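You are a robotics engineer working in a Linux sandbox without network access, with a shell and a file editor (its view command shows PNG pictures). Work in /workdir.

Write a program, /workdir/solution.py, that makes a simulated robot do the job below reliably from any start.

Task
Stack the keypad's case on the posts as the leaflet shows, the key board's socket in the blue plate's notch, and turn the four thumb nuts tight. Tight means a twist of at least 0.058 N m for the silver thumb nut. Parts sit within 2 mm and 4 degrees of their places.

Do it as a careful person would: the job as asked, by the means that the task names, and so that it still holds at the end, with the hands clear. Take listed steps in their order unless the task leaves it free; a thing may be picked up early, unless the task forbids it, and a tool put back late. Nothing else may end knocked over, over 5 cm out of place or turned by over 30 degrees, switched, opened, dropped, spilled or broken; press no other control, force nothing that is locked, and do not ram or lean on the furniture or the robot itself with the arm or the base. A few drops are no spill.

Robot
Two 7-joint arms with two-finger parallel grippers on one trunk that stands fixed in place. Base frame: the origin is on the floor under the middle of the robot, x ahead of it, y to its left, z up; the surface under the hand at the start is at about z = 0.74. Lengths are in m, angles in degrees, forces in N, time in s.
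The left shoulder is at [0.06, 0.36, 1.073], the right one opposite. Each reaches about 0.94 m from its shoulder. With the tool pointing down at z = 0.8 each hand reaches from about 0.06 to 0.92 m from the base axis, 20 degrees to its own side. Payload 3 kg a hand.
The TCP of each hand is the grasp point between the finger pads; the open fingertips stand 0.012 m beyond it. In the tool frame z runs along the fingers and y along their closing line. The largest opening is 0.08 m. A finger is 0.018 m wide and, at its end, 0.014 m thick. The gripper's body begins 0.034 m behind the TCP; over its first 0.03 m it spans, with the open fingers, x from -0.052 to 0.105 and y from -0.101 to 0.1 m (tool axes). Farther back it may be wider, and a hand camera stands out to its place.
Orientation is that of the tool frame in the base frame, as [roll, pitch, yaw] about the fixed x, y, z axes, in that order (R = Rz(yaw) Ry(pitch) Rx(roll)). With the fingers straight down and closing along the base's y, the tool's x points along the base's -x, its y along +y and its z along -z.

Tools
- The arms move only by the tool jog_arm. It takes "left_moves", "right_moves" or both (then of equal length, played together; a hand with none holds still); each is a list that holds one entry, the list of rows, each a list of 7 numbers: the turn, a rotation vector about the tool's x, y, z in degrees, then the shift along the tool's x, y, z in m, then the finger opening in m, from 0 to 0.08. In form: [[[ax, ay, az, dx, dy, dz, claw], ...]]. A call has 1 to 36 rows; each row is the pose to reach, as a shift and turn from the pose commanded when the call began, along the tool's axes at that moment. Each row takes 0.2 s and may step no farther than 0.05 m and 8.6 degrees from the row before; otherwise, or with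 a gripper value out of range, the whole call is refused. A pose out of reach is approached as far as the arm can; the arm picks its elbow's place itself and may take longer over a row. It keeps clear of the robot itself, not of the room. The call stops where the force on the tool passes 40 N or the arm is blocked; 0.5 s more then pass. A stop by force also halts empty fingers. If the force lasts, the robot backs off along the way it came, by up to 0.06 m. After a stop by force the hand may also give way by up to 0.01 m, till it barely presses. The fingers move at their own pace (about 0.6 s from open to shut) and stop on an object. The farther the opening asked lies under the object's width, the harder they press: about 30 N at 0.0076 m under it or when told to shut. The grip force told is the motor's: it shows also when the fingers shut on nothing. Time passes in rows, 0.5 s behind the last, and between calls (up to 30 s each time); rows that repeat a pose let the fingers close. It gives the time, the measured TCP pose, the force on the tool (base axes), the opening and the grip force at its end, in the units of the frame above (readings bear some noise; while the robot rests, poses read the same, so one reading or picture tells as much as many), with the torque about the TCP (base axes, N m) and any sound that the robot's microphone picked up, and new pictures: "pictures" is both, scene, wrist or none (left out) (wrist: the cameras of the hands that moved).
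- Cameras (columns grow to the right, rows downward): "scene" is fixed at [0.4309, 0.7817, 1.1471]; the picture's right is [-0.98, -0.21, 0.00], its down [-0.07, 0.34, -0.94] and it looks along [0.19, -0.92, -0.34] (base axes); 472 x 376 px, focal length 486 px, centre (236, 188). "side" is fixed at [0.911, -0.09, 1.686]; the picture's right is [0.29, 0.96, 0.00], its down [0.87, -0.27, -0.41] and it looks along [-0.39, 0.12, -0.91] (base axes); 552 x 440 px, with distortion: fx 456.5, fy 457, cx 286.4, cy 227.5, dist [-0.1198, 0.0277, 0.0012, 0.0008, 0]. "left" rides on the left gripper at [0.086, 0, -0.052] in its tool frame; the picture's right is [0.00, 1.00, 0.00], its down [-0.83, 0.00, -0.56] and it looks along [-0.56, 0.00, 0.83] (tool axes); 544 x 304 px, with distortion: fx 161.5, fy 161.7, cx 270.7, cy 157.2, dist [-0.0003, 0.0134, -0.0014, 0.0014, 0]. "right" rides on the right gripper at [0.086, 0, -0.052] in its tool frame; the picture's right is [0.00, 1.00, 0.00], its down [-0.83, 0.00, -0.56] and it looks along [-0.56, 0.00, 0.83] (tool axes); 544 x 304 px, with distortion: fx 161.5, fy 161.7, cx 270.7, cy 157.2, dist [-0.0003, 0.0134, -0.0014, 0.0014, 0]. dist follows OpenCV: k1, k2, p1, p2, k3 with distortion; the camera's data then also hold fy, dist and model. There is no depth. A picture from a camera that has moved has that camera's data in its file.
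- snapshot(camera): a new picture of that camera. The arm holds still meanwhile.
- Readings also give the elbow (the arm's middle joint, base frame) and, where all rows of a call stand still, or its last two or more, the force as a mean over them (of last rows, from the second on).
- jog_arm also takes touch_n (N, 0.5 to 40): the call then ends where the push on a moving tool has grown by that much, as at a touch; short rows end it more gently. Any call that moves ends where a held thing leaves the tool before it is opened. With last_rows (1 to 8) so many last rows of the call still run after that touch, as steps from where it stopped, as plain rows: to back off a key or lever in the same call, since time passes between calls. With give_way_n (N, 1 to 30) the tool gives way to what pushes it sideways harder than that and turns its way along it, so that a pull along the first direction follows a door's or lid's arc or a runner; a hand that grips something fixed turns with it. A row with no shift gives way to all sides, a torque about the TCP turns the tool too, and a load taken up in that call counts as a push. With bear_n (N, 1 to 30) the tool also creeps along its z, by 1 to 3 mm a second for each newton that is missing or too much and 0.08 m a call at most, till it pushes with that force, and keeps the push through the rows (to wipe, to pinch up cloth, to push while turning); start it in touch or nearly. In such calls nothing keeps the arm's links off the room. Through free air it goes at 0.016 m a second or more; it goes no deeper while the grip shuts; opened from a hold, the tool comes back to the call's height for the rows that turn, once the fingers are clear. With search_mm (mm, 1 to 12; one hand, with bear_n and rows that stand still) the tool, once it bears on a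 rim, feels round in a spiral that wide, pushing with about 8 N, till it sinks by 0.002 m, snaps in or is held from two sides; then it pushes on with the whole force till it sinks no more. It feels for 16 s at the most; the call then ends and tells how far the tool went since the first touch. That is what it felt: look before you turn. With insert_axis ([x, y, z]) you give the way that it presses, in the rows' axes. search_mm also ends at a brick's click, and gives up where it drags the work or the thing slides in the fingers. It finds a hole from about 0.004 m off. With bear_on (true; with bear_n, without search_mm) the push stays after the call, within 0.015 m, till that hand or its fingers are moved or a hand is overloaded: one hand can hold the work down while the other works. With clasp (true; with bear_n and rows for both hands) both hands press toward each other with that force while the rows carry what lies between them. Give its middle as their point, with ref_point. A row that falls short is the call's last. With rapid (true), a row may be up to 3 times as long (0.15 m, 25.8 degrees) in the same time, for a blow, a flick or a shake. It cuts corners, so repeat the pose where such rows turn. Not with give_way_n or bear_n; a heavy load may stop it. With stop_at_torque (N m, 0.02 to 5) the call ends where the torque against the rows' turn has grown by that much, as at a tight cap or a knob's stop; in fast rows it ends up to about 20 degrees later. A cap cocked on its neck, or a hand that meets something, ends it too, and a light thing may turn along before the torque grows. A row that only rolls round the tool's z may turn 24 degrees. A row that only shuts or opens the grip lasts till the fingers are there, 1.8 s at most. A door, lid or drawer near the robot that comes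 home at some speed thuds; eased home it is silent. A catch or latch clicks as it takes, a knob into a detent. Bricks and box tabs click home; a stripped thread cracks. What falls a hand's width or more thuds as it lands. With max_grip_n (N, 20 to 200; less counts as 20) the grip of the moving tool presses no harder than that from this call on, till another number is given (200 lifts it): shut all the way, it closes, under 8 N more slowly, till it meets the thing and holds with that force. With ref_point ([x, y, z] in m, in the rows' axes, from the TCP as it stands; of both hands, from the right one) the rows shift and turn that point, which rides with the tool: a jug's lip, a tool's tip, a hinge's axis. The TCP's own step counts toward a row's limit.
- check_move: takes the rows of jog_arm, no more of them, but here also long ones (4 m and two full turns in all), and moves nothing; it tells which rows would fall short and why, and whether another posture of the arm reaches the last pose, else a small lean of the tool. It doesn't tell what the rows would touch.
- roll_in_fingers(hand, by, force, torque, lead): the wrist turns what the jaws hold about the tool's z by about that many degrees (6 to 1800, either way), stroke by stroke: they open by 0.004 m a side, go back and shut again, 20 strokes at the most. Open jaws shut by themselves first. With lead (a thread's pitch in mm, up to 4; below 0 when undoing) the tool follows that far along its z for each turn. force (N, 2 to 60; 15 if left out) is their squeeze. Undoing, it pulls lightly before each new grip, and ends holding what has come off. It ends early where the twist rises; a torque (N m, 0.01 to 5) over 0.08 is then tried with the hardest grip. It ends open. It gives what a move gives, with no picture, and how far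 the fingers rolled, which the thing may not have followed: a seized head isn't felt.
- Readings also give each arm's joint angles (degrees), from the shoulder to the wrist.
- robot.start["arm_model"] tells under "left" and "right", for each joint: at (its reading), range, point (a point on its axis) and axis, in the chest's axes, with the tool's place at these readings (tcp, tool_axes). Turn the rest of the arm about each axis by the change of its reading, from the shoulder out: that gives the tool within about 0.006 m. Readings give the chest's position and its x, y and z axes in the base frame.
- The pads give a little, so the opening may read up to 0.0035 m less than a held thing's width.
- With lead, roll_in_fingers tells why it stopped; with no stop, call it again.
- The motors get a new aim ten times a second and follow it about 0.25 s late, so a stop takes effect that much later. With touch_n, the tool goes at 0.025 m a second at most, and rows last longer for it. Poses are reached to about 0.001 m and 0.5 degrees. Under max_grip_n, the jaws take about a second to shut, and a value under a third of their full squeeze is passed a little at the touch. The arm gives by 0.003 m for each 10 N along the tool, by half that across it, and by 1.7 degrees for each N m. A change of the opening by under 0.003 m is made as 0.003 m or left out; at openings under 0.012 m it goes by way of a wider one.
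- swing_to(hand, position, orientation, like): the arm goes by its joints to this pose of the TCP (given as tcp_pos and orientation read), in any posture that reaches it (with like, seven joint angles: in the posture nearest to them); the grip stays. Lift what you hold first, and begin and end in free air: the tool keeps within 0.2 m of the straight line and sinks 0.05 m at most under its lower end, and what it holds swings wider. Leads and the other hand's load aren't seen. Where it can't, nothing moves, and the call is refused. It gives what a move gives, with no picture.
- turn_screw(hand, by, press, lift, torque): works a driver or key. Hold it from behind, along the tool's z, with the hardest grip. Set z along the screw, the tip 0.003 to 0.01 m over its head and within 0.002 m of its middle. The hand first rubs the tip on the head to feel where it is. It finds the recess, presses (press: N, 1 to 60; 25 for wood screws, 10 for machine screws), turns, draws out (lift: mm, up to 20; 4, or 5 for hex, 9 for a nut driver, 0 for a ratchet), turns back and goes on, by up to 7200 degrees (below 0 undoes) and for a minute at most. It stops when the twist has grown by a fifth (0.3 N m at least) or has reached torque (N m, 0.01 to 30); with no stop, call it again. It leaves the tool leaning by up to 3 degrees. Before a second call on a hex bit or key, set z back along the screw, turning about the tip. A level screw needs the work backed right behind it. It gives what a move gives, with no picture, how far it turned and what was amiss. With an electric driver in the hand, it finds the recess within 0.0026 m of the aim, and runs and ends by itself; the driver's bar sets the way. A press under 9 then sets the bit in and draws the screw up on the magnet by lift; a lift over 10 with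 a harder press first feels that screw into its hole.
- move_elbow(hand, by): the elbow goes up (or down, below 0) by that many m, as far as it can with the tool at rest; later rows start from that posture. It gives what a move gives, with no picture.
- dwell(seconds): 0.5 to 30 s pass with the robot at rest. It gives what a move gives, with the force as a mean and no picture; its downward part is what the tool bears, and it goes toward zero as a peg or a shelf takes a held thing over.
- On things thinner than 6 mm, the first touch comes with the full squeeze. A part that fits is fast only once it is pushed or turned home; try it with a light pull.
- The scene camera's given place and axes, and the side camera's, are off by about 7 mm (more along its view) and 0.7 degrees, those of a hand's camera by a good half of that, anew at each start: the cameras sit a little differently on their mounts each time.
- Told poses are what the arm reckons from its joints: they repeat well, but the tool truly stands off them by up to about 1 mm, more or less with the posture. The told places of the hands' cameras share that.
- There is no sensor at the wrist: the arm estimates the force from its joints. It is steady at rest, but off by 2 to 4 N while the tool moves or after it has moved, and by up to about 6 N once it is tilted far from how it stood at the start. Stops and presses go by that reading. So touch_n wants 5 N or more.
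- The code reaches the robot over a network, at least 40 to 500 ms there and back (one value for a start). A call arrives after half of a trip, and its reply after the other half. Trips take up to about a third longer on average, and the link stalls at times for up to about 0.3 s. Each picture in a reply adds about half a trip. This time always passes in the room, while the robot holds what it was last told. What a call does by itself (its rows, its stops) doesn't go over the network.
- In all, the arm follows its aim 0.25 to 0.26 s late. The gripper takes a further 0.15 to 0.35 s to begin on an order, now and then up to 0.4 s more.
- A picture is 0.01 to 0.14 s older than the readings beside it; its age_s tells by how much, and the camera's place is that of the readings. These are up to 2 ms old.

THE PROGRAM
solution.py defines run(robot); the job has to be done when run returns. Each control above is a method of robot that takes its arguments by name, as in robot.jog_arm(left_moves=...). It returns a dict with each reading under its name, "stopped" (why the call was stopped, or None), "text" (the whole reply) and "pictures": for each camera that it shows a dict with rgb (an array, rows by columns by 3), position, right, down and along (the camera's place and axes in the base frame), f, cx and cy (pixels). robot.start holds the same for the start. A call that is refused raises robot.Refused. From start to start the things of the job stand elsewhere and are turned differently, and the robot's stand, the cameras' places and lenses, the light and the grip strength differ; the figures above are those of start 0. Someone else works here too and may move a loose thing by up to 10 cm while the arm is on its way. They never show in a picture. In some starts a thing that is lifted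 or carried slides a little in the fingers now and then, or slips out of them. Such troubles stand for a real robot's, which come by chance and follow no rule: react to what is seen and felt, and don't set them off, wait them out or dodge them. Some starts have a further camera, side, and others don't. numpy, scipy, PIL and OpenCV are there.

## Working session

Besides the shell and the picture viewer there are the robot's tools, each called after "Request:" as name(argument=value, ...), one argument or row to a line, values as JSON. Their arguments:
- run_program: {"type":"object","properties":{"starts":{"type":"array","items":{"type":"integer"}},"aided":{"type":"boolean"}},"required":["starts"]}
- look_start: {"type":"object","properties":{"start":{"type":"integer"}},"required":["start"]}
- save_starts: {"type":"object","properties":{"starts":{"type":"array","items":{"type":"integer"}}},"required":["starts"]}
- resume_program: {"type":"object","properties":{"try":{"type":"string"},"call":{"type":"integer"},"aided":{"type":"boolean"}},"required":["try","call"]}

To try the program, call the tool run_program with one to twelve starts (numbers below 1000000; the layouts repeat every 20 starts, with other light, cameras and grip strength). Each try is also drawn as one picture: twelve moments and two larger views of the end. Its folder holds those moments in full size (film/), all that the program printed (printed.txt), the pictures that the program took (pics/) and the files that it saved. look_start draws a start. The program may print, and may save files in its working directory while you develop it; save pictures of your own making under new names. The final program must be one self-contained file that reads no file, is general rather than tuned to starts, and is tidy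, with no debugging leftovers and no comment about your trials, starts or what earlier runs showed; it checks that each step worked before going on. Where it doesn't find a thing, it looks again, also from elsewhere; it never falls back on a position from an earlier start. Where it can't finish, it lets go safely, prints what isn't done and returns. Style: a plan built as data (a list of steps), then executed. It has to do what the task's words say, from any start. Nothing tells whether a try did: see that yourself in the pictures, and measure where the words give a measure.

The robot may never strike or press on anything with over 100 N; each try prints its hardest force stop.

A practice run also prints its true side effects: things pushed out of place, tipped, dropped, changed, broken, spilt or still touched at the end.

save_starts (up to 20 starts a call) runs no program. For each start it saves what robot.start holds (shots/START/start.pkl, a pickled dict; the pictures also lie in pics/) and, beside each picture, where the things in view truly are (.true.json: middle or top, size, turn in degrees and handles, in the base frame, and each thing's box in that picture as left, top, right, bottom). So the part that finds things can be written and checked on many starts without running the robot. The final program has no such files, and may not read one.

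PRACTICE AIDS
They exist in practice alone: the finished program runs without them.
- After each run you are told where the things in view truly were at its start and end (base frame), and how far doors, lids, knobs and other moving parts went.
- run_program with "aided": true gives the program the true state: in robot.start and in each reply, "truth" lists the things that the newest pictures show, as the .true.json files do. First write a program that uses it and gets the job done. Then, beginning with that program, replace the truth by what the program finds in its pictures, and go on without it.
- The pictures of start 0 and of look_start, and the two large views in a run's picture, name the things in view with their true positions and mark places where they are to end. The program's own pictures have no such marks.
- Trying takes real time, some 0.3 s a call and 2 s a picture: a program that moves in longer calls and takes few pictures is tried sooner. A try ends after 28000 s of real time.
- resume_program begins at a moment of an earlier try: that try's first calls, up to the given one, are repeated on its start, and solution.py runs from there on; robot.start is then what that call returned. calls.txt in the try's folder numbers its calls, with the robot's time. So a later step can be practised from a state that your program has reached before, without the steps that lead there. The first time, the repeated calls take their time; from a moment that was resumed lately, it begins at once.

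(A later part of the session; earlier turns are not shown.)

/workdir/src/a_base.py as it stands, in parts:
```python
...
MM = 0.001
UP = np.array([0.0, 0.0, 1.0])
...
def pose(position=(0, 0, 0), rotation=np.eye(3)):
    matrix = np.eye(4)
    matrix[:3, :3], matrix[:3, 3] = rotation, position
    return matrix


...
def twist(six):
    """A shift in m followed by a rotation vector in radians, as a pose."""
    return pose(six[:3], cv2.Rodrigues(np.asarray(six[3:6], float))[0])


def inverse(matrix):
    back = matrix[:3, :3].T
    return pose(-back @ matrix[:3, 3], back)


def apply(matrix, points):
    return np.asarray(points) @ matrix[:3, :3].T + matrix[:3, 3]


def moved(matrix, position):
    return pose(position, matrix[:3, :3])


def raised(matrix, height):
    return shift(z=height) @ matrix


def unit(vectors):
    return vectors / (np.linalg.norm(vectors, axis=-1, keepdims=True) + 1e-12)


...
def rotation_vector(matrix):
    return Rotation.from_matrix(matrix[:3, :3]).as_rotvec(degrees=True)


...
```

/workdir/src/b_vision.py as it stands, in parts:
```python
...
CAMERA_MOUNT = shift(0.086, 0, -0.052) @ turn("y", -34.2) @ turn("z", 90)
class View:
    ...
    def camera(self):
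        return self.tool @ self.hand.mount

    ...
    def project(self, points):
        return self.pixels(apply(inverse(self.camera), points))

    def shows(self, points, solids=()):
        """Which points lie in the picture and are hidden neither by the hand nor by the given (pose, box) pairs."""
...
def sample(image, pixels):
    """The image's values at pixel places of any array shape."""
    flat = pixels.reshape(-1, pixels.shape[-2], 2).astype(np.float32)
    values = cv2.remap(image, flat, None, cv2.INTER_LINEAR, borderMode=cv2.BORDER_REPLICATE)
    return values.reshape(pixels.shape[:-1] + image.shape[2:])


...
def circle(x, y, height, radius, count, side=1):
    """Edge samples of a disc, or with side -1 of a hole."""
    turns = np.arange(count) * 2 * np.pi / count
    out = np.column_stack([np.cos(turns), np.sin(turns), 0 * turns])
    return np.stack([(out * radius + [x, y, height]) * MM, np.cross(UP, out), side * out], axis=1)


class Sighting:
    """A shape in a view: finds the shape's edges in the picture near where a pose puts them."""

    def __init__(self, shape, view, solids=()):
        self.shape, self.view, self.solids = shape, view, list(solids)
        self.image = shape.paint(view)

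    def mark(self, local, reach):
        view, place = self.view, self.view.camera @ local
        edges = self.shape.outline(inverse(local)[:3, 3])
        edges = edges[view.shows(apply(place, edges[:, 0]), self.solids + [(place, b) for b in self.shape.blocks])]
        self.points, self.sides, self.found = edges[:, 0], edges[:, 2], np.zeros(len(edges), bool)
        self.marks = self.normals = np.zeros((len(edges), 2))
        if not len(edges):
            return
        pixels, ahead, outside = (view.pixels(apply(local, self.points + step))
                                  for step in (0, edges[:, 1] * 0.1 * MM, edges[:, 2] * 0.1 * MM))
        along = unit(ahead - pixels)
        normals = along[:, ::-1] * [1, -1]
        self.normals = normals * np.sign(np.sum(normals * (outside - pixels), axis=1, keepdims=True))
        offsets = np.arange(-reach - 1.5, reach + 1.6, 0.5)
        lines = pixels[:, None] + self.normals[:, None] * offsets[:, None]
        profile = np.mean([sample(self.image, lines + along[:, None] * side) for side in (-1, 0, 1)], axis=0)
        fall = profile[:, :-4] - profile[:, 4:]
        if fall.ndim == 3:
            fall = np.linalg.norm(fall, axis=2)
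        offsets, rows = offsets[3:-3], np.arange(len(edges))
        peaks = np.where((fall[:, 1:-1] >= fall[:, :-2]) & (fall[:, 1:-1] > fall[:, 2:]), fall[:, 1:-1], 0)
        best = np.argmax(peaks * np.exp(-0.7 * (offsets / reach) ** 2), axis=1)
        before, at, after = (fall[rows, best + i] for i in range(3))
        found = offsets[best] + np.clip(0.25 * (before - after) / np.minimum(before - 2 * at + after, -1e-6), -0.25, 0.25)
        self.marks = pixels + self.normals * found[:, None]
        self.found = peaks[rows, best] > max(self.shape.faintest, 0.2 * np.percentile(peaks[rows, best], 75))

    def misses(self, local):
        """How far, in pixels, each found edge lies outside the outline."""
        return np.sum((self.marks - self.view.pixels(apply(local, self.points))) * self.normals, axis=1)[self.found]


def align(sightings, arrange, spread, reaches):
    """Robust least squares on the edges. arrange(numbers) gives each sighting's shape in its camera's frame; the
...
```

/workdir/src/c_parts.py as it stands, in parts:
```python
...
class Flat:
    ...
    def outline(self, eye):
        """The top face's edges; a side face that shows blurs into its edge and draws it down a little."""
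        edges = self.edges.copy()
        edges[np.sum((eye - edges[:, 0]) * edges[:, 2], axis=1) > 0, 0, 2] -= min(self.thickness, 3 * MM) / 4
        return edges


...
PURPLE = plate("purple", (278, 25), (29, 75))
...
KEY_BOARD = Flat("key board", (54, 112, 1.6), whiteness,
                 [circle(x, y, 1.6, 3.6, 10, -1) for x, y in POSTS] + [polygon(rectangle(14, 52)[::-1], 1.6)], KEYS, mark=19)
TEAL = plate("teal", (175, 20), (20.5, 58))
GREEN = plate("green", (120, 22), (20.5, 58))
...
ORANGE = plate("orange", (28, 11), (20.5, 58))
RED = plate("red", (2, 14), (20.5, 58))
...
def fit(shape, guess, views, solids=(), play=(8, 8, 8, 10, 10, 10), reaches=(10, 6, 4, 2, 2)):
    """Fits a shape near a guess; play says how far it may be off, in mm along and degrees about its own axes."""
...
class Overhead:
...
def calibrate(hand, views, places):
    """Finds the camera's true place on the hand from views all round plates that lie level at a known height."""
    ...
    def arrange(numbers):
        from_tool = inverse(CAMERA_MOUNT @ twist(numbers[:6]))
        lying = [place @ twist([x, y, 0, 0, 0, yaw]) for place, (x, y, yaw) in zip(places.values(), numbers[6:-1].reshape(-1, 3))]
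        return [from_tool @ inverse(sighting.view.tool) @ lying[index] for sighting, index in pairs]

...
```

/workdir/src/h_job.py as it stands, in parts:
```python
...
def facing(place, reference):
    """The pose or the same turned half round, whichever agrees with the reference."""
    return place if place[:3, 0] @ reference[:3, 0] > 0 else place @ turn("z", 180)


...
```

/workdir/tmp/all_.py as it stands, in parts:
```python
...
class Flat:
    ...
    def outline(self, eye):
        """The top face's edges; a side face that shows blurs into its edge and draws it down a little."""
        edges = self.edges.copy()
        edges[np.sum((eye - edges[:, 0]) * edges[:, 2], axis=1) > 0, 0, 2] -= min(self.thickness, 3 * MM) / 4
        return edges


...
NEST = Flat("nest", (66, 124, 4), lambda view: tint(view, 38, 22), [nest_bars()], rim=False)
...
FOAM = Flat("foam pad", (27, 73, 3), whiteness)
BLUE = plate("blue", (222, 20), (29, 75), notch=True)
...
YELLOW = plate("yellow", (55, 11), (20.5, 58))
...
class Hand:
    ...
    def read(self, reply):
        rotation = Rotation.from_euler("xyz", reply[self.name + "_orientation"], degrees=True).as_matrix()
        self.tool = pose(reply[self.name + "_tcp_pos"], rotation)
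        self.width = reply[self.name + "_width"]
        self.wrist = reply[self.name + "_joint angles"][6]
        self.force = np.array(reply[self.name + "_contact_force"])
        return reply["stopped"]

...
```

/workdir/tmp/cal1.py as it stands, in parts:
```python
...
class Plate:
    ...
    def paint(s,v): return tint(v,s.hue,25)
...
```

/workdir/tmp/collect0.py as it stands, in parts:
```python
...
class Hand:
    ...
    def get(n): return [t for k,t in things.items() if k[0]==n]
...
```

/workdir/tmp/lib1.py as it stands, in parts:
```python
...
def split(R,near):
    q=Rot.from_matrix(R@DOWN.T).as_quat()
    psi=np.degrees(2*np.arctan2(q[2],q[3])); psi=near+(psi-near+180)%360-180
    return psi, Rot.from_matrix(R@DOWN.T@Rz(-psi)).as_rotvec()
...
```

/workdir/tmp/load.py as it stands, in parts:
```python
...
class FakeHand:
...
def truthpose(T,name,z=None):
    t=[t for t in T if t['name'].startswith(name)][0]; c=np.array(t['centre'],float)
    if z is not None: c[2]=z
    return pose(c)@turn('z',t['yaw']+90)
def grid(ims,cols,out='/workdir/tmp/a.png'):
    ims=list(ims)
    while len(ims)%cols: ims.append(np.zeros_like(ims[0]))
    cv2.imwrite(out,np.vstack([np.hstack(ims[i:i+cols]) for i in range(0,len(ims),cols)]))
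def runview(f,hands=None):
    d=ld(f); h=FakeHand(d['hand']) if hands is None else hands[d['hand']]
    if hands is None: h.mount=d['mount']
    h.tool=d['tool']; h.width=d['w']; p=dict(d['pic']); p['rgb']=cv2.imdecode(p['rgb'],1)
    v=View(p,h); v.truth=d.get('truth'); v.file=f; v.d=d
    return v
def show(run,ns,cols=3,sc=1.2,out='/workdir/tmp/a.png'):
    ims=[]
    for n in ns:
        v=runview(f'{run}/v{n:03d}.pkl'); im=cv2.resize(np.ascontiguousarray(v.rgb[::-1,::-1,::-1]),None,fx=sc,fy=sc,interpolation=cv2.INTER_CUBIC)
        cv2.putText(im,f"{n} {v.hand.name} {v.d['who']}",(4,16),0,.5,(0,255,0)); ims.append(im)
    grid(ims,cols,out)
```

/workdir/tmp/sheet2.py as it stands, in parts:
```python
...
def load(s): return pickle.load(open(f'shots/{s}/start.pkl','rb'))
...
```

```bash
cd /workdir && grep -n -B3 -A2 "stopped" runs/015_start39/log.txt | cut -c1-230; echo; sed -n '/pick purple/,$p' runs/015_start23/log.txt | grep -v "\] fit " | cut -c1-200 | head -90
```

```text
3-[30s cpu11 v2] touch left 756.2 expected 756.0
4-[50s cpu11 v7] calibrate left [1.25 6.03 5.13] [-0.41 -0.24  0.17]
5-[59s cpu11 v9] fit nest [616.62  -1.15 750.06] yaw -0.3 tilt 0.1 sup 0.94 n 216
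6:[71s cpu11 v9]   stopped: stopped in row 9 (right hand): the force on the tool passed its limit at 40 N (the readings are from after the stop); the commanded pose is now the measured one
7-[72s cpu11 v9] touch right 755.7 expected 756.4
8-[74s cpu11 v9] touch right 755.7 expected 756.4

[194s cpu20 v27] pick purple plate left width 52.9 at [718.23 331.42 757.91] yaw -0.0 tilt 0.3 pinch [0. 0. 9.] yaw/lean (np.float64(-89.99982546685328), array([0.2, 0.1, 0. ]))
[201s cpu20 v28] see_load held [-0.35  0.02  8.65] [127.15 127.12   0.15] -> [717.43 100.03 804.55] yaw -0.1 tilt 0.4 true [717. 100. 805.] 0.0 0
[203s cpu20 v29] see_load held [-0.22 -0.05  8.56] [127.05 127.18   0.03] -> [717.54 100.44 791.14] yaw -0.1 tilt 0.2 true [718. 100. 792.] 0.0 0
[218s cpu20 v31] recognise purple plate [718.1   99.43 757.1 ] yaw -0.1 tilt 1.2 true [718.  99. 758.] 0.0 0
[229s cpu24 v33] recognise foam pad [634.09 204.38 757.79] yaw 0.1 tilt 0.4 true [634. 204. 758.] 0.0 0
[239s cpu27 v34] feel short 2.1 z 770.9 F [-1.7  2.5  3.8]
Trouble, trying to stack the foam pad: the fingers met something on their way down round the foam pad
[252s cpu28 v36] recognise foam pad [634.45 204.01 757.4 ] yaw 0.1 tilt 0.3 true [634. 204. 758.] 0.0 0
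[264s cpu32 v38] recognise foam pad [634.3  204.15 757.59] yaw 0.1 tilt 0.6 true [634. 204. 758.] 0.0 0
[274s cpu35 v39] feel short 2.3 z 771.2 F [-3.6  2.4  8. ]
Trouble, trying to stack the foam pad: the fingers met something on their way down round the foam pad
[286s cpu36 v41] recognise foam pad [634.4  203.97 757.61] yaw -0.0 tilt 0.4 true [634. 204. 758.] 0.0 0
[299s cpu40 v43] recognise foam pad [634.52 203.93 757.26] yaw 0.2 tilt 0.8 true [634. 204. 758.] 0.0 0
[311s cpu43 v44] pick foam pad left width 23.8 at [634.35 203.86 757.2 ] yaw 0.1 tilt 0.8 pinch [ 0.    0.   11.43] yaw/lean (np.float64(269.6285449624409), array([16.89, -2.54, -0.  ]))
[317s cpu43 v45] see_load held [-9.17 -0.21 19.08] [116.41 115.66  15.52] -> [718.82  95.35 772.32] yaw -0.8 tilt 6.2 true [719.  99. 783.] -1.0 1
[320s cpu44 v46] see_load held [-9.48 -0.1  18.81] [116.96 115.59  15.8 ] -> [718.08  99.09 768.2 ] yaw -0.1 tilt 0.2 true [719. 103. 779.] 0.0 6
[333s cpu44 v48] recognise foam pad [719.23 103.1  758.15] yaw -0.1 tilt 3.1 true [719. 103. 760.] 0.0 2
[370s cpu44 v50] recognise foam pad [719.56  98.47 759.27] yaw -0.4 tilt 5.1 true [719.  99. 758.] 0.0 0
[405s cpu44 v52] recognise foam pad [719.58  98.88 759.36] yaw -0.3 tilt 5.1 true [719.  99. 758.] 0.0 0
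Trouble, trying to stack the foam pad: the foam pad does not lie in its place
[445s cpu44 v54] recognise foam pad [719.63  98.58 759.35] yaw 0.7 tilt 3.3 true [719.  99. 758.] 0.0 0
[481s cpu45 v56] recognise foam pad [719.3   98.62 758.82] yaw -0.3 tilt 5.2 true [719.  99. 758.] 0.0 0
[517s cpu45 v58] recognise foam pad [719.46  98.49 759.22] yaw -0.4 tilt 5.4 true [719.  99. 758.] 0.0 0
Trouble, trying to stack the foam pad: the foam pad does not lie in its place
[557s cpu45 v60] recognise foam pad [719.41  98.68 759.02] yaw -0.4 tilt 4.9 true [719.  99. 758.] 0.0 0
[594s cpu45 v62] recognise foam pad [719.41  98.58 759.35] yaw -0.4 tilt 5.2 true [719.  99. 758.] 0.0 0
[630s cpu45 v64] recognise foam pad [719.05  98.76 756.99] yaw 0.4 tilt 1.0 true [719.  99. 758.] 0.0 0
[644s cpu46 v66] recognise blue plate [ 801.98 -131.07  757.12] yaw 0.2 tilt 0.3 true [ 802. -131.  758.] 0.0 0
[644s cpu46 v66] mark_evidence 1.4
[646s cpu47 v67] mark_evidence 2.0
[655s cpu47 v68] pick blue plate right width 52.9 at [ 801.68 -131.13  757.54] yaw 0.1 tilt 0.1 pinch [  0. -27.   9.] yaw/lean (np.float64(90.1), array([0., 0., 0.]))
[662s cpu47 v69] see_load held [-25.28   0.04   8.83] [-127.16  127.13   -0.19] -> [717.91  98.58 806.17] yaw 0.1 tilt 0.2 true [718. 101. 807.] 0.0 0
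[664s cpu47 v70] see_load held [-24.96  -0.03   8.74] [ 127.35 -127.15    0.49] -> [717.78  99.66 791.06] yaw 0.0 tilt 0.3 true [718. 102. 792.] 0.0 0
[668s cpu47 v70] feel short 21.8 z 794.4 F [-1.5  1.8  0.3]
[670s cpu48 v71] see_load held [-25.17   0.01   8.55] [ 127.37 -127.06    0.79] -> [716.33  99.24 793.26] yaw 0.1 tilt 0.2 true [717. 101. 794.] 0.0 0
[672s cpu48 v72] see_load held [-25.17  -0.03   8.58] [ 127.31 -127.13    1.03] -> [718.37  99.34 791.73] yaw 0.1 tilt 0.4 true [718. 101. 792.] 0.0 0
[676s cpu48 v72] feel short 21.5 z 794.4 F [-0.2  1.2  1.8]
[678s cpu48 v73] see_load held [-25.4   -0.02   8.38] [-127.32  127.19   -1.67] -> [717.76 100.34 793.64] yaw 0.1 tilt 0.4 true [718. 102. 794.] 0.0 1
[680s cpu48 v74] see_load held [-25.13  -0.04   8.37] [-127.36  127.16   -1.95] -> [717.59  99.87 791.56] yaw 0.1 tilt 0.5 true [717. 102. 792.] 0.0 1
[684s cpu48 v74] feel short 21.3 z 794.5 F [0.1 1.6 0.5]
[685s cpu48 v75] see_load held [-25.41  -0.01   8.28] [-127.21  127.08   -1.84] -> [717.5   99.46 793.58] yaw 0.1 tilt 0.1 true [717. 101. 794.] 0.0 0
[688s cpu48 v76] see_load held [-25.31   0.     8.31] [-127.1   127.01   -1.81] -> [717.4   99.26 791.25] yaw 0.2 tilt 0.0 true [717. 101. 792.] 0.0 0
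[704s cpu48 v78] recognise blue plate [718.09 100.13 759.62] yaw 0.2 tilt 1.3 true [718. 100. 761.] 0.0 0
[719s cpu49 v80] recognise key board [758.46 214.75 754.59] yaw 88.0 tilt 4.1 true [758. 214. 765.] 268.0 5
[719s cpu49 v80] mark_evidence -2.9
[730s cpu49 v81] pick key board left width 55.4 at [758.33 213.75 754.38] yaw -92.1 tilt 4.5 pinch [ 0.  0. 19.] yaw/lean (np.float64(268.0037765712231), array([ 3.7 , -3.03, -0.  ]))
[739s cpu49 v82] see_load held [-0.04  0.06 17.98] [ -0.28 177.41   0.36] -> [717.91  99.76 807.12] yaw -0.5 tilt 2.2 true [718. 100. 817.] 0.0 0
[741s cpu50 v83] see_load held [-0.21 -0.22 18.29] [  0.63 178.17  -0.78] -> [717.51  99.08 791.92] yaw 0.4 tilt 0.8 true [717. 100. 802.] 0.0 2
[759s cpu50 v85] recognise key board [717.68  99.78 763.13] yaw -0.2 tilt 0.4 true [718. 100. 773.] 0.0 0
[767s cpu50 v87] recognise teal plate [ 634.02 -130.9   757.25] yaw -0.0 tilt 0.4 true [ 634. -131.  758.] 0.0 0
[777s cpu51 v88] pick teal plate left width 52.9 at [ 634.19 -130.73  757.52] yaw -0.0 tilt 0.3 pinch [0. 0. 9.] yaw/lean (np.float64(269.8), array([ 0.3, -0. , -0. ]))
[784s cpu51 v89] see_load held [-0.04 -0.05  9.08] [127.22 126.96   0.08] -> [716.65 100.31 805.82] yaw -0.1 tilt 0.2 true [717. 100. 807.] 0.0 0
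[786s cpu51 v90] see_load held [-0.02 -0.07  9.07] [127.12 126.84   0.13] -> [716.93  99.73 791.63] yaw -0.1 tilt 0.2 true [717. 100. 793.] 0.0 0
[801s cpu51 v92] recognise teal plate [717.46 100.02 764.63] yaw -0.1 tilt 0.8 true [717. 100. 766.] 0.0 0
[810s cpu53 v94] recognise green plate [802.3  330.98 757.39] yaw -0.1 tilt 0.0 true [802. 331. 758.] 0.0 0
[820s cpu54 v95] pick green plate left width 52.9 at [802.01 331.44 757.34] yaw 0.0 tilt 0.0 pinch [0. 0. 9.] yaw/lean (np.float64(270.0), array([-0.1, -0. ,  0. ]))
[826s cpu54 v96] see_load held [-0.21  0.07  8.66] [-126.87 -127.01    0.15] -> [717.87  99.06 805.54] yaw -0.1 tilt 0.3 true [718.  99. 806.] 0.0 0
[829s cpu54 v97] see_load held [-0.24 -0.06  8.65] [127.13 127.17  -0.44] -> [717.86  99.67 791.75] yaw -0.0 tilt 0.7 true [718.  99. 793.] 0.0 0
[844s cpu54 v99] recognise green plate [717.9  100.14 767.22] yaw -0.6 tilt 0.9 true [718. 100. 769.] 0.0 0
[853s cpu56 v101] recognise yellow plate [802.09  10.89 756.94] yaw -0.1 tilt 0.2 true [802.  11. 758.] 0.0 0
[861s cpu58 v102] feel short 8.9 z 775.8 F [-0.6  1.4  0.1]
Trouble, trying to stack the yellow plate: the fingers met something on their way down round the yellow plate
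[875s cpu59 v104] recognise yellow plate [802.24  11.16 757.16] yaw -0.1 tilt 0.3 true [802.  11. 758.] 0.0 0
[885s cpu61 v106] recognise yellow plate [802.16  11.15 757.14] yaw -0.0 tilt 0.2 true [802.  11. 758.] 0.0 0
[896s cpu62 v107] pick yellow plate left width 53.2 at [802.03  12.73 757.3 ] yaw -0.0 tilt 0.5 pinch [ 0.   36.   10.04] yaw/lean (np.float64(269.885678843717), array([-16.3 ,   0.13,   0.  ]))
[901s cpu63 v108] see_load held [-30.01   0.07  18.06] [-118.97 -118.74   16.52] -> [717.37 102.51 805.69] yaw -0.4 tilt 0.0 true [717.  98. 806.] 0.0 0
[904s cpu63 v109] see_load held [-30.31  -0.01  18.46] [-119.12 -118.68   16.6 ] -> [717.43 100.11 791.29] yaw -0.2 tilt 0.2 true [717.  96. 792.] 0.0 0
[908s cpu63 v109] feel short 9.1 z 794.5 F [-0.5  0.5  2. ]
[910s cpu63 v110] see_load held [-30.19  -0.06  18.32] [-119.04 -118.92   16.87] -> [717.21 100.15 793.85] yaw -0.9 tilt 0.3 true [717.  96. 795.] -1.0 0
[912s cpu64 v111] see_load held [-30.31   0.01  18.27] [-119.15 -118.96   16.28] -> [717.48  99.95 791.34] yaw -0.9 tilt 0.4 true [717.  96. 792.] -1.0 0
[916s cpu64 v111] feel short 9.0 z 794.3 F [-0.6  1.8  1.8]
[918s cpu64 v112] see_load held [-30.44   0.01  18.07] [-119.41 -119.07   16.09] -> [716.81 100.19 793.65] yaw -0.8 tilt 0.0 true [717.  96. 794.] -1.0 0
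[920s cpu64 v113] see_load held [-30.54  -0.01  18.15] [-119.42 -119.06   16.1 ] -> [716.89  99.97 791.39] yaw -0.8 tilt 0.0 true [717.  96. 792.] -1.0 0
[925s cpu64 v113] feel short 9.2 z 794.6 F [-1.5  0.7  1.1]
[926s cpu65 v114] see_load held [-31.01  -0.02  18.1 ] [-119.67 -119.33   15.6 ] -> [718.04  99.8  793.02] yaw -0.2 tilt 0.4 true [718.  97. 794.] 0.0 1
[929s cpu65 v115] see_load held [-31.1   -0.02  18.25] [-119.67 -119.2    15.58] -> [717.67 100.61 791.38] yaw -0.3 tilt 0.2 true [718.  98. 792.] 0.0 1
[933s cpu65 v115] feel short 9.1 z 794.3 F [-0.3  1.2  0.6]
[935s cpu65 v116] see_load held [-31.47   0.02  18.03] [-119.84 -119.6    14.93] -> [717.67  99.22 793.02] yaw -0.9 tilt 0.4 true [718.  97. 794.] -1.0 1
[937s cpu66 v117] see_load held [-31.48   0.04  18.08] [-119.74 -119.5    14.9 ] -> [717.29  99.85 791.49] yaw -0.8 tilt 0.1 true [717.  97. 793.] -1.0 1
[942s cpu66 v117] feel short 9.3 z 794.5 F [-1.5  2.2  1.1]
[943s cpu66 v118] see_load held [-31.44  -0.06  17.78] [-120.08 -119.72   14.79] -> [717.25  99.83 793.23] yaw -0.0 tilt 0.4 true [717.  97. 794.] 0.0 1
[946s cpu66 v119] see_load held [-31.27  -0.09  17.8 ] [-120.1  -119.74   15.03] -> [717.03  99.66 790.13] yaw -0.1 tilt 0.7 true [718.  97. 792.] 0.0 1
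[950s cpu66 v119] feel short 9.5 z 794.7 F [-1.8  1.   1.4]
Trouble, trying to stack the yellow plate: the yellow plate does not go onto the posts
[961s cpu66 v119] feel short 5.3 z 766.9 F [-1.   1.5  1.7]
[975s cpu67 v121] recognise yellow plate [802.99   9.63 757.24] yaw -0.1 tilt 0.3 true [803.  10. 758.] 0.0 0
[987s cpu69 v123] recognise yellow plate [803.17   9.85 757.09] yaw -0.2 tilt 0.2 true [803.  10. 758.] 0.0 0
[998s cpu70 v124] pick yellow plate left width 53.2 at [803.    11.46 757.28] yaw -0.2 tilt 0.5 pinch [ 0.   36.   10.04] yaw/lean (np.float64(269.85703644569077), array([-16.3 ,   0.33,   0.  ]))
[1004s cpu71 v125] see_load held [-29.8   -0.01  18.33] [-118.86 -119.02   16.73] -> [717.09 102.53 805.68] yaw -0.5 tilt 0.1 true [717.  98. 806.] -1.0 1
[1006s cpu71 v126] see_load held [-30.22  -0.1   18.71] [-119.04 -119.2    16.99] -> [718.14  99.53 790.73] yaw -0.6 tilt 0.4 true [718.  96. 792.] -1.0 1
```

```bash
cd /workdir/tmp && grep -n "calibrate\|touch\|fit nest" ../runs/015_start23/log.txt | head -12 | cut -c1-150; grep "\] fit" ../runs/015_start23/log.txt | sed -n '/v44/,/v47/p;/v107/,/v110/p' | cut -c1-150; cat >> load.py <<'E'
def overlay(v,items,sc=2.0):
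    """items: (shape, pose, bgr)"""
    im=cv2.resize(np.ascontiguousarray(v.rgb[...,::-1]),None,fx=sc,fy=sc,interpolation=cv2.INTER_CUBIC)
    for sh,T,c in items:
        pts=sh if isinstance(sh,np.ndarray) else sh.outline(apply(inverse(T),v.camera[:3,3]))[:,0]
        for u in v.project(apply(T,pts)): cv2.circle(im,tuple(np.round((u+.5)*sc-.5).astype(int).tolist()),1,c,-1)
    return np.ascontiguousarray(im[::-1,::-1])
E
python3 -c "
from load import *
ims=[]
for n,sh,name,z in ((46,FOAM,'grey foam',.0015),(70,BLUE,'blue case',.0015),(107,YELLOW,'yellow case',.0015),(109,YELLOW,'yellow case',.0015)):
    v=runview(f'../runs/015_start23/v{n:03d}.pkl'); T=raised(truthpose(v.truth,name),-z)
    it=[(sh,T,(0,255,0)),(NEST,pose((.718,.1,.75)),(255,255,0))]
    if v.d['held'] is not None: it.append((sh,v.tool@v.d['held'],(0,0,255)))
    ims.append(overlay(v,it,2.6)[:,300:1120])
grid(ims,2)
"
```

```text
1:[30s cpu10 v2] touch left 756.4 expected 756.0
2:[33s cpu10 v2] touch left 756.1 expected 756.0
3:[36s cpu10 v2] touch left 756.4 expected 756.0
4:[60s cpu11 v7] calibrate left [ 1.86  3.01 -3.79] [-0.07 -0.02  0.16]
5:[71s cpu11 v9] fit nest [718.   100.17 749.59] yaw 0.0 tilt 0.1 sup 0.99 n 216
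7:[86s cpu11 v9] touch right 756.6 expected 756.4
8:[90s cpu11 v9] touch right 756.4 expected 756.4
9:[93s cpu11 v9] touch right 756.5 expected 756.4
10:[118s cpu12 v14] calibrate right [2.58 0.41 5.13] [-0.02 -0.07 -0.2 ]
11:[129s cpu12 v16] fit nest [718.04  99.89 749.64] yaw 0.2 tilt 0.2 sup 0.98 n 216
[305s cpu43 v44] fit foam pad [634.35 203.86 757.2 ] yaw 0.1 tilt 0.8 sup 1.00 n 74
[317s cpu43 v45] fit foam pad [717.71  99.61 781.45] yaw -0.4 tilt 0.5 sup 0.46 n 37
[320s cpu43 v46] fit foam pad [718.29  99.78 767.92] yaw -0.1 tilt 0.2 sup 0.70 n 38
[649s cpu47 v68] fit blue plate [ 801.68 -131.13  757.54] yaw 0.1 tilt 0.1 sup 0.79 n 208
[662s cpu47 v69] fit blue plate [717.67  98.48 806.18] yaw 0.1 tilt 0.2 sup 0.81 n 185
[664s cpu47 v70] fit blue plate [717.63  99.45 791.04] yaw 0.1 tilt 0.3 sup 0.80 n 185
[670s cpu48 v71] fit blue plate [716.27  99.07 793.21] yaw 0.1 tilt 0.2 sup 0.77 n 185
[672s cpu48 v72] fit blue plate [718.23  99.12 791.93] yaw 0.1 tilt 0.4 sup 0.80 n 185
[678s cpu48 v73] fit blue plate [717.51 100.01 793.55] yaw 0.2 tilt 0.4 sup 0.75 n 185
[680s cpu48 v74] fit blue plate [717.44  99.7  791.42] yaw 0.1 tilt 0.5 sup 0.80 n 185
[685s cpu48 v75] fit blue plate [717.34  99.13 793.36] yaw 0.2 tilt 0.1 sup 0.74 n 185
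[688s cpu48 v76] fit blue plate [717.27  99.05 791.25] yaw 0.2 tilt 0.0 sup 0.78 n 185
[724s cpu49 v81] fit key board [758.33 213.75 754.38] yaw -92.1 tilt 4.5 sup 0.94 n 150
[739s cpu49 v82] fit key board [718.12 100.01 806.8 ] yaw -0.3 tilt 1.9 sup 0.75 n 108
[741s cpu49 v83] fit key board [717.6   99.56 791.78] yaw 0.2 tilt 0.5 sup 0.70 n 108
[770s cpu51 v88] fit teal plate [ 634.19 -130.73  757.52] yaw -0.0 tilt 0.3 sup 0.86 n 204
[784s cpu51 v89] fit teal plate [717.04 100.71 805.64] yaw -0.1 tilt 0.2 sup 0.82 n 180
[786s cpu51 v90] fit teal plate [717.27 100.18 791.34] yaw -0.1 tilt 0.3 sup 0.86 n 180
[814s cpu54 v95] fit green plate [802.01 331.44 757.34] yaw 0.0 tilt 0.0 sup 0.95 n 204
[826s cpu54 v96] fit green plate [718.26  99.79 805.26] yaw -0.0 tilt 0.3 sup 0.82 n 181
[829s cpu54 v97] fit green plate [718.07 100.11 791.49] yaw 0.0 tilt 0.7 sup 0.82 n 180
[857s cpu58 v102] fit yellow plate [802.08  12.73 757.23] yaw -0.0 tilt 0.5 sup 0.81 n 204
[889s cpu62 v107] fit yellow plate [802.03  12.73 757.3 ] yaw -0.0 tilt 0.5 sup 0.80 n 204
[889s cpu62 v107] fit yellow plate [802.03  12.73 757.3 ] yaw -0.0 tilt 0.5 sup 0.80 n 204
[901s cpu63 v108] fit yellow plate [717.66 102.59 805.28] yaw -0.4 tilt 0.0 sup 0.75 n 180
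[901s cpu63 v108] fit yellow plate [717.66 102.59 805.28] yaw -0.4 tilt 0.0 sup 0.75 n 180
[904s cpu63 v109] fit yellow plate [717.63 100.46 790.92] yaw -0.2 tilt 0.2 sup 0.65 n 180
[904s cpu63 v109] fit yellow plate [717.63 100.46 790.92] yaw -0.2 tilt 0.2 sup 0.65 n 180
[910s cpu63 v110] fit yellow plate [717.59 100.73 793.44] yaw -0.9 tilt 0.3 sup 0.72 n 180
[910s cpu63 v110] fit yellow plate [717.59 100.73 793.44] yaw -0.9 tilt 0.3 sup 0.72 n 180
[912s cpu64 v111] fit yellow plate [717.77 100.55 791.02] yaw -0.9 tilt 0.4 sup 0.61 n 180
[918s cpu64 v112] fit yellow plate [717.11 100.73 793.34] yaw -0.8 tilt 0.1 sup 0.65 n 180
[920s cpu64 v113] fit yellow plate [717.14 100.46 791.08] yaw -0.8 tilt 0.0 sup 0.65 n 180
[926s cpu65 v114] fit yellow plate [718.28 100.38 792.81] yaw -0.3 tilt 0.3 sup 0.65 n 180
[929s cpu65 v115] fit yellow plate [717.95 101.14 791.11] yaw -0.2 tilt 0.2 sup 0.65 n 180
[935s cpu65 v116] fit yellow plate [717.99  99.94 792.73] yaw -0.9 tilt 0.4 sup 0.65 n 181
[937s cpu65 v117] fit yellow plate [717.49 100.32 791.24] yaw -0.9 tilt 0.1 sup 0.68 n 181
[943s cpu66 v118] fit yellow plate [717.53 100.4  792.81] yaw -0.0 tilt 0.4 sup 0.63 n 180
[946s cpu66 v119] fit yellow plate [717.68 100.26 790.34] yaw -0.0 tilt 0.7 sup 0.60 n 180
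[991s cpu70 v124] fit yellow plate [803.    11.46 757.28] yaw -0.2 tilt 0.5 sup 0.80 n 204
[1004s cpu71 v125] fit yellow plate [717.36 102.78 805.31] yaw -0.5 tilt 0.1 sup 0.70 n 181
[1006s cpu71 v126] fit yellow plate [718.35 100.02 790.48] yaw -0.5 tilt 0.4 sup 0.71 n 180
[1012s cpu71 v127] fit yellow plate [718.31 100.65 792.8 ] yaw -0.6 tilt 0.4 sup 0.62 n 180
[1015s cpu72 v128] fit yellow plate [718.48 100.64 791.16] yaw -0.6 tilt 0.4 sup 0.64 n 180
[1020s cpu72 v129] fit yellow plate [718.19 100.31 792.63] yaw -0.6 tilt 0.4 sup 0.64 n 180
[1023s cpu72 v130] fit yellow plate [718.51 100.55 790.97] yaw -0.2 tilt 0.3 sup 0.63 n 180
[1050s cpu74 v135] fit orange plate [634.24 331.35 757.5 ] yaw -0.0 tilt 0.2 sup 0.96 n 204
[1063s cpu74 v136] fit orange plate [718.93  99.64 804.84] yaw -0.4 tilt 0.3 sup 0.80 n 181
[1065s cpu74 v137] fit orange plate [718.72  99.68 791.09] yaw -0.5 tilt 0.1 sup 0.80 n 180
[1071s cpu74 v138] fit orange plate [719.63  99.92 793.18] yaw -0.5 tilt 0.2 sup 0.79 n 180
[1073s cpu74 v139] fit orange plate [718.44  99.63 790.65] yaw -0.2 tilt 0.2 sup 0.82 n 180
[1079s cpu74 v140] fit orange plate [718.5   99.35 792.94] yaw -0.1 tilt 0.2 sup 0.79 n 180
[1082s cpu74 v141] fit orange plate [718.44  99.5  791.96] yaw -0.1 tilt 0.2 sup 0.79 n 180
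[1113s cpu75 v146] fit red plate [ 718.02 -131.46  757.85] yaw 0.2 tilt 0.3 sup 0.89 n 204
[1126s cpu76 v147] fit red plate [718.24  98.52 804.91] yaw 0.3 tilt 0.6 sup 0.72 n 181
[1129s cpu76 v148] fit red plate [718.62  99.6  791.2 ] yaw 0.2 tilt 0.2 sup 0.76 n 181
```

View /workdir/tmp/a.png

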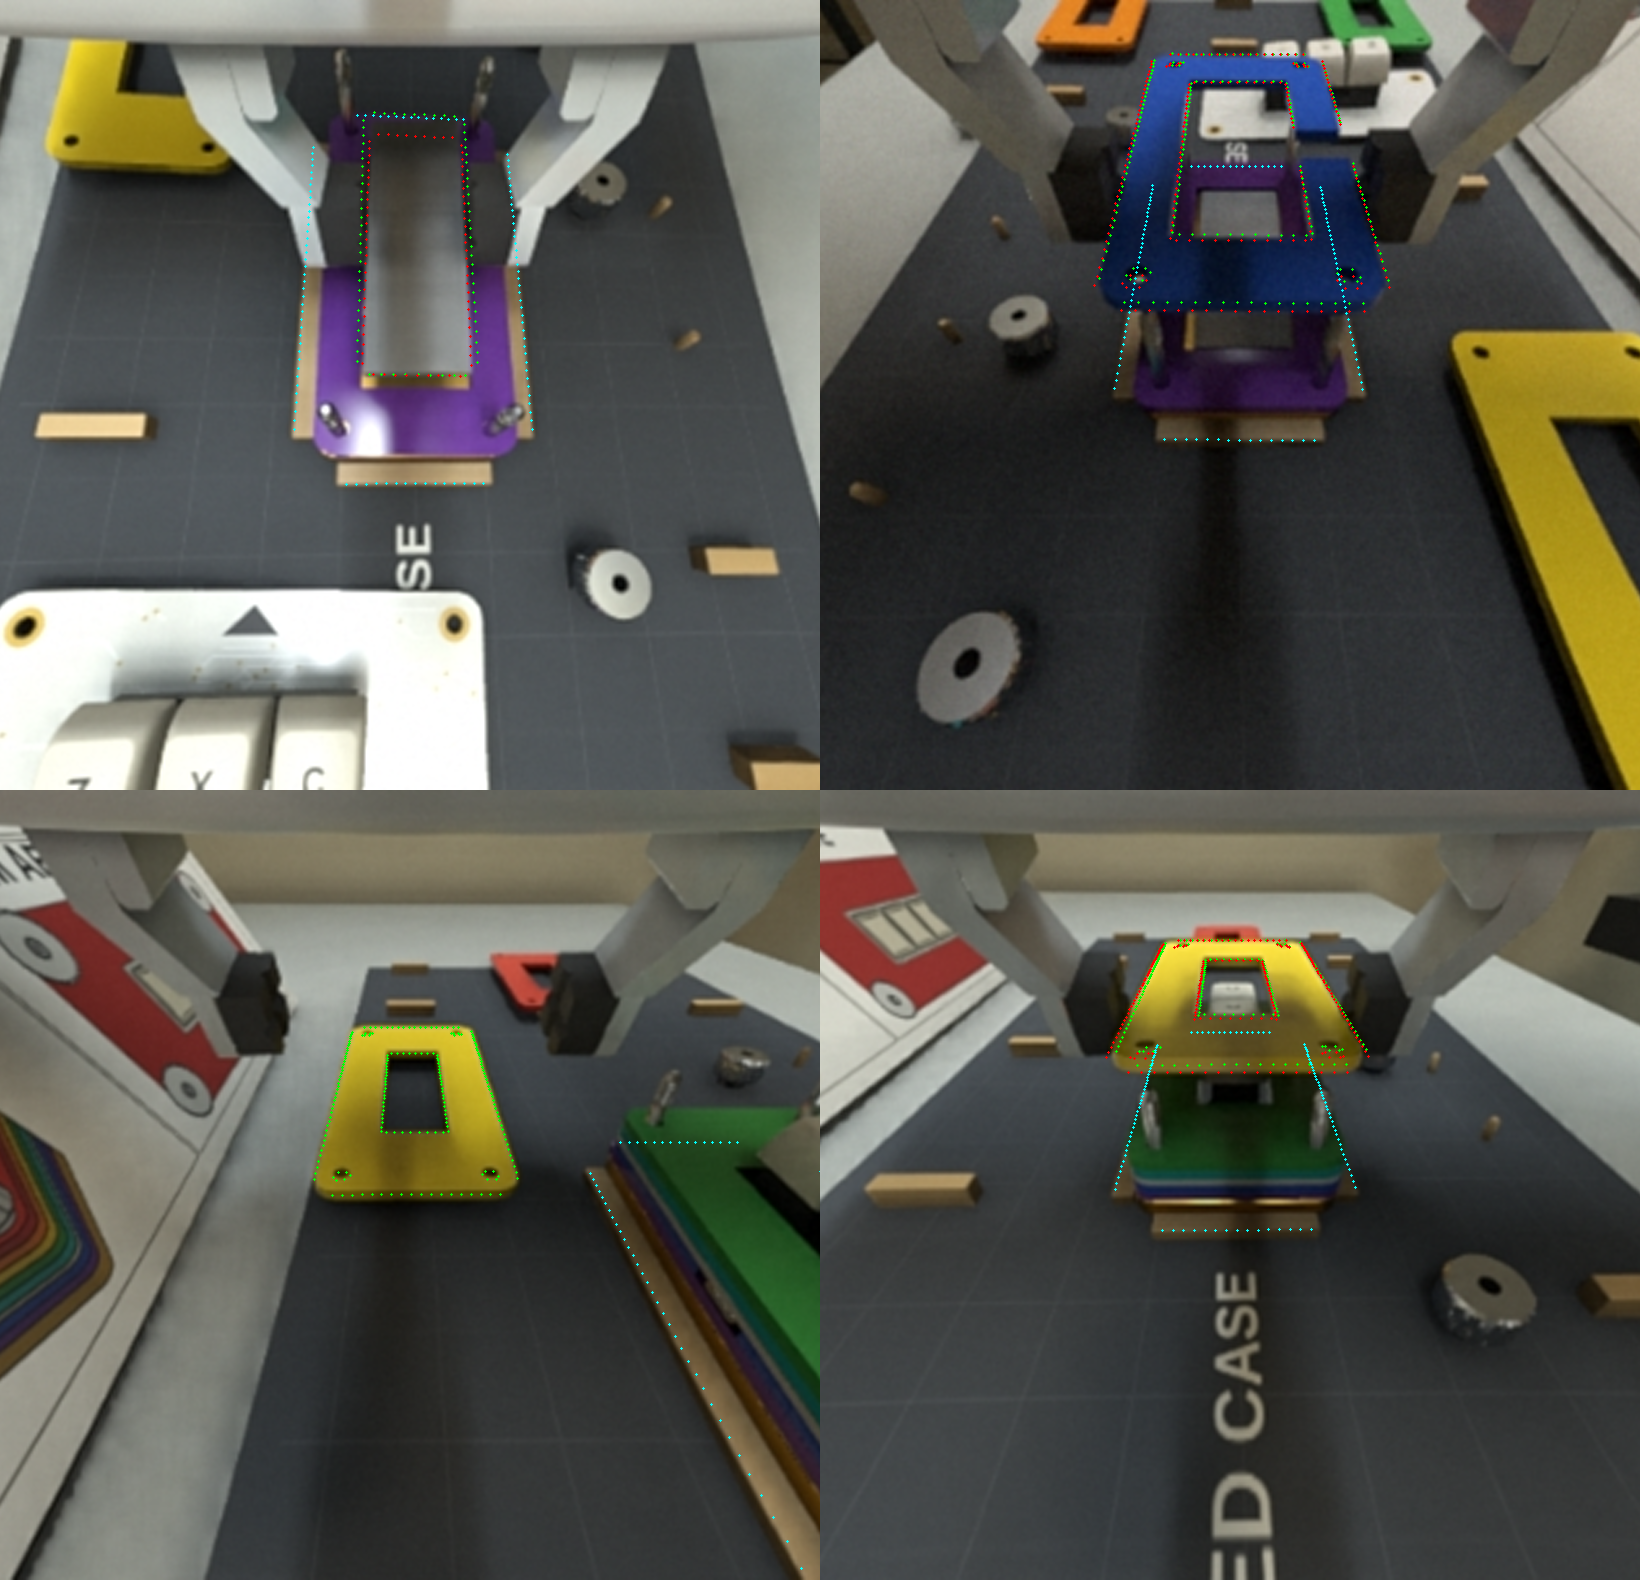

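```bash
cd /workdir && cat > tmp/evalfit.py <<'E'
from load import *
import sys
names={'purple plate':PURPLE,'blue plate':BLUE,'teal plate':TEAL,'green plate':GREEN,'yellow plate':YELLOW,'orange plate':ORANGE,'red plate':RED,'key board':KEY_BOARD,'foam pad':FOAM}
def tp(v,part):
    nm={'key board':'white key','foam pad':'grey foam'}.get(part.name,part.name.split()[0]+' case')
    try: T=truthpose(v.truth,nm)
    except IndexError: return None
    return raised(T,-0.0102 if part is KEY_BOARD else -0.0012)
rng=np.random.default_rng(0); allerr={}
for run in sys.argv[1:]:
    hands={n:FakeHand(n) for n in('left','right')}
    vs=[runview(f,hands) for f in sorted(glob.glob(f'../runs/{run}/v*.pkl'))]
    for n,h in hands.items():
        cv=[v for v in vs if v.hand is h and ('prepare' in v.d['who'] or '<listcomp>' in v.d['who'])][:5]
        T=[t for v in cv for t in v.truth]
        cv[0].truth=T
        ps=[PURPLE,ORANGE] if n=='left' else [RED,TEAL]
        calibrate(h,cv,{p:moved(tp(cv[0],p),[*tp(cv[0],p)[:2,3],.757]) for p in ps})
        print(run,n,(inverse(CAMERA_MOUNT)@h.mount)[:3,3]*1000,rotation_vector(inverse(CAMERA_MOUNT)@h.mount))
    for v in vs:
        if v.d['load'] and 'see_load' in v.d['who']:
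            part=names[v.d['load']]; T=tp(v,part)
            if T is None or part is FOAM: continue
            T=facing(T,v.tool@v.d['held'])
            f=fit(part,T@twist(rng.normal(size=6)*[.0007,.0007,.0004,.01,.01,.01]),[v],play=(2,2,1,2,2,2),reaches=(6,4,2,2))
            allerr.setdefault((run,part.name,v.hand.name),[]).append(np.r_[(f.place-T)[:3,3]*1000,f.support])
for k,e in allerr.items(): print(k,len(e),np.mean(e,0))
E=np.array([np.mean(e,0) for e in allerr.values()]); print('rms',np.sqrt((E**2).mean(0)),'max',abs(E).max(0),'min sup',E[:,3].min())
E
cd tmp && python3 evalfit.py 015_start23 015_start26 015_start39 015_start30 | grep -i "rms\|yellow\|blue"
cd .. && python3 - <<'E'
def sub(f,a,b,n=1):
    s=open(f).read(); assert s.count(a)>=1,(f,a); open(f,'w').write(s.replace(a,b,n))
s=open('src/b_vision.py').read()
a=s.index('class Sighting')
s=s[:a]+'''class Sighting:
    """A shape in a view: finds the shape's edges in the picture near where a pose puts them. Where a side face shows,
    the light decides whether its upper or its lower edge stands out; drop is the share of its height that is taken."""

    def __init__(self, shape, view, solids=()):
        self.shape, self.view, self.solids = shape, view, list(solids)
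        self.image, self.drop = shape.paint(view), 0.5

    def mark(self, local, reach):
        view, place = self.view, self.view.camera @ local
        edges, faces = self.shape.outline(inverse(local)[:3, 3])
        shown = view.shows(apply(place, edges[:, 0]), self.solids + [(place, b) for b in self.shape.blocks])
        edges, self.faces = edges[shown], faces[shown, None] * -UP
        self.points, self.sides, self.found = edges[:, 0], edges[:, 2], np.zeros(len(edges), bool)
        self.marks = self.normals = np.zeros((len(edges), 2))
        if not len(edges):
            return
        pixels, ahead, outside = (view.pixels(apply(local, self.points + self.drop * self.faces + step))
                                  for step in (0, edges[:, 1] * 0.1 * MM, edges[:, 2] * 0.1 * MM))
        along = unit(ahead - pixels)
        normals = along[:, ::-1] * [1, -1]
        self.normals = normals * np.sign(np.sum(normals * (outside - pixels), axis=1, keepdims=True))
        offsets = np.arange(-reach - 1.5, reach + 1.6, 0.5)
        lines = pixels[:, None] + self.normals[:, None] * offsets[:, None]
        profile = np.mean([sample(self.image, lines + along[:, None] * side) for side in (-1, 0, 1)], axis=0)
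        fall = profile[:, :-4] - profile[:, 4:]
        if fall.ndim == 3:
            fall = np.linalg.norm(fall, axis=2)
        offsets, rows = offsets[3:-3], np.arange(len(edges))
        peaks = np.where((fall[:, 1:-1] >= fall[:, :-2]) & (fall[:, 1:-1] > fall[:, 2:]), fall[:, 1:-1], 0)
        best = np.argmax(peaks * np.exp(-0.7 * (offsets / reach) ** 2), axis=1)
        before, at, after = (fall[rows, best + i] for i in range(3))
        found = offsets[best] + np.clip(0.25 * (before - after) / np.minimum(before - 2 * at + after, -1e-6), -0.25, 0.25)
        self.marks = pixels + self.normals * found[:, None]
        self.found = peaks[rows, best] > max(self.shape.faintest, 0.2 * np.percentile(peaks[rows, best], 75))

    def misses(self, local, drop):
        """How far, in pixels, each found edge lies outside the outline."""
        pixels = self.view.pixels(apply(local, self.points + drop * self.faces))
        return np.sum((self.marks - pixels) * self.normals, axis=1)[self.found]


def align(sightings, arrange, spread, reaches):
    """Robust least squares on the edges. arrange(numbers) gives each sighting's shape in its camera's frame; the
    numbers start at zero and are expected within spread. Further numbers stand for each sighting's drop and for the
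    glow that makes bright faces look too large. Tells the numbers, the share of the outline that is borne out both
    across and along, and how many of its samples show."""
    count = len(spread)
    spread = np.r_[spread, [0.25] * len(sightings), 0.3]
    numbers = np.zeros(len(spread))

    def residuals(trial):
        values = trial * spread
        return np.concatenate([s.misses(local, 0.5 + drop) for s, local, drop in zip(sightings, arrange(values[:count]), values[count:])]) - values[-1]

    for reach in reaches:
        for sighting, local, drop in zip(sightings, arrange((numbers * spread)[:count]), (numbers * spread)[count:]):
            sighting.drop = 0.5 + drop
            sighting.mark(local, reach)
        errors = residuals(numbers)
        slopes = np.column_stack([(residuals(numbers + step) - errors) / 0.01 for step in np.eye(len(numbers)) * 0.01])
        change, scale = np.zeros(len(numbers)), max(0.5, reach / 4)
        for _ in range(4):
            weights = 1 / (1 + ((errors + slopes @ change) / scale) ** 2) / (2 * scale) ** 2
            normal = slopes.T @ (slopes * weights[:, None]) + np.eye(len(numbers))
            change = -np.linalg.solve(normal, slopes.T @ (weights * errors) + numbers)
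        numbers = numbers + change
        numbers[count:-1] = np.clip(numbers[count:-1], -2.2, 2.2)
    sides = np.concatenate([s.sides[:, :2] for s in sightings]) ** 2
    agreed = sides[np.concatenate([s.found for s in sightings])][abs(residuals(numbers)) < 0.8]
    return (numbers * spread)[:count], np.sqrt(np.prod(agreed.sum(axis=0) / (sides.sum(axis=0) + 0.1))), len(sides)
'''
open('src/b_vision.py','w').write(s)
sub('src/c_parts.py','''        """The top face's edges; a side face that shows blurs into its edge and draws it down a little."""
        edges = self.edges.copy()
        edges[np.sum((eye - edges[:, 0]) * edges[:, 2], axis=1) > 0, 0, 2] -= min(self.thickness, 3 * MM) / 4
        return edges
''','''        """The top face's edges, and the height of the side face that shows under each."""
        return self.edges, self.thickness * (np.sum((eye - self.edges[:, 0]) * self.edges[:, 2], axis=1) > 0)
''')
sub('src/c_parts.py','numbers[6:-1].reshape(-1, 3)','numbers[6:].reshape(-1, 3)')
sub('tmp/load.py','v.camera[:3,3]))[:,0]','v.camera[:3,3]))[0][:,0]')
E
cd tmp && python3 evalfit.py 015_start23 015_start26 015_start39 015_start30
```

```text
('015_start23', 'blue plate', 'right') 8 [-0.06 -1.94 -0.02  0.77]
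('015_start23', 'yellow plate', 'left') 18 [ 0.34  2.83 -0.43  0.64]
('015_start26', 'blue plate', 'right') 4 [-0.02 -1.33  0.01  0.79]
('015_start26', 'yellow plate', 'right') 2 [ 0.06  0.09 -0.33  0.73]
('015_start39', 'blue plate', 'right') 2 [ 1.17  0.53 -0.83  0.9 ]
('015_start39', 'yellow plate', 'right') 4 [ 1.12  0.71 -1.78  0.71]
('015_start30', 'blue plate', 'right') 2 [-0.42 -0.61  0.01  0.8 ]
rms [0.69 1.01 0.64 0.78] max [1.83 2.83 1.78 0.92] min sup 0.5456395035218038
015_start23 left [ 1.92  2.65 -3.26] [-0.09 -0.04  0.18]
015_start23 right [ 2.52 -0.06  5.77] [-0.06 -0.06 -0.2 ]
015_start26 left [-2.53 -3.6  -4.88] [-0.24 -0.32  0.12]
015_start26 right [ 2.15 -1.94  3.87] [-0.52  0.09 -0.36]
015_start39 left [1.28 5.69 5.59] [-0.44 -0.26  0.18]
015_start39 right [-0.08  1.01 -2.96] [-0.18  0.35 -0.08]
015_start30 left [-0.99 -0.04 -7.74] [ 0.51 -0.16 -0.05]
015_start30 right [-1.28  1.71  2.72] [0.35 0.02 0.03]
('015_start23', 'purple plate', 'left') 2 [ 0.33  0.79 -0.23  0.92]
('015_start23', 'blue plate', 'right') 8 [-0.06 -1.88 -0.08  0.78]
('015_start23', 'key board', 'left') 2 [ 0.35 -0.16 -0.5   0.74]
('015_start23', 'teal plate', 'left') 2 [ 0.16  0.44 -0.78  0.84]
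('015_start23', 'green plate', 'left') 2 [ 0.15  0.6  -0.46  0.83]
('015_start23', 'yellow plate', 'left') 18 [ 0.29  2.67 -0.36  0.65]
('015_start23', 'orange plate', 'left') 6 [ 0.29  0.23 -0.66  0.86]
('015_start23', 'red plate', 'right') 2 [-0.04 -0.31 -0.47  0.75]
('015_start26', 'purple plate', 'left') 2 [-0.17  1.66 -0.07  0.83]
('015_start26', 'blue plate', 'right') 4 [ 0.01 -1.26 -0.13  0.8 ]
('015_start26', 'key board', 'left') 2 [ 0.56 -0.17 -0.48  0.65]
('015_start26', 'teal plate', 'right') 8 [ 0.14 -0.98  0.1   0.83]
('015_start26', 'green plate', 'left') 2 [ 0.21  0.38 -0.49  0.77]
('015_start26', 'yellow plate', 'right') 2 [ 0.1   0.12 -0.53  0.73]
('015_start26', 'orange plate', 'left') 2 [ 0.23  0.51 -0.78  0.87]
('015_start26', 'red plate', 'right') 2 [ 0.07 -1.15 -0.15  0.74]
('015_start39', 'purple plate', 'left') 2 [-0.99 -1.    0.31  0.73]
('015_start39', 'blue plate', 'right') 2 [ 1.08  0.5  -1.24  0.89]
('015_start39', 'key board', 'left') 2 [-1.68 -0.43  0.17  0.57]
('015_start39', 'teal plate', 'right') 4 [ 0.75 -0.66 -1.81  0.88]
('015_start39', 'green plate', 'left') 2 [-1.13 -0.4   0.    0.7 ]
('015_start39', 'yellow plate', 'right') 4 [ 1.04  0.63 -2.07  0.71]
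('015_start39', 'orange plate', 'left') 2 [-1.15 -1.11 -0.43  0.8 ]
('015_start39', 'red plate', 'right') 2 [ 1.02 -0.12 -1.29  0.78]
('015_start30', 'purple plate', 'left') 2 [0.04 0.74 0.03 0.85]
('015_start30', 'blue plate', 'right') 2 [-0.41 -0.69 -0.1   0.79]
rms [0.66 0.96 0.75 0.79] max [1.68 2.67 2.07 0.92] min sup 0.5669367338879419
```

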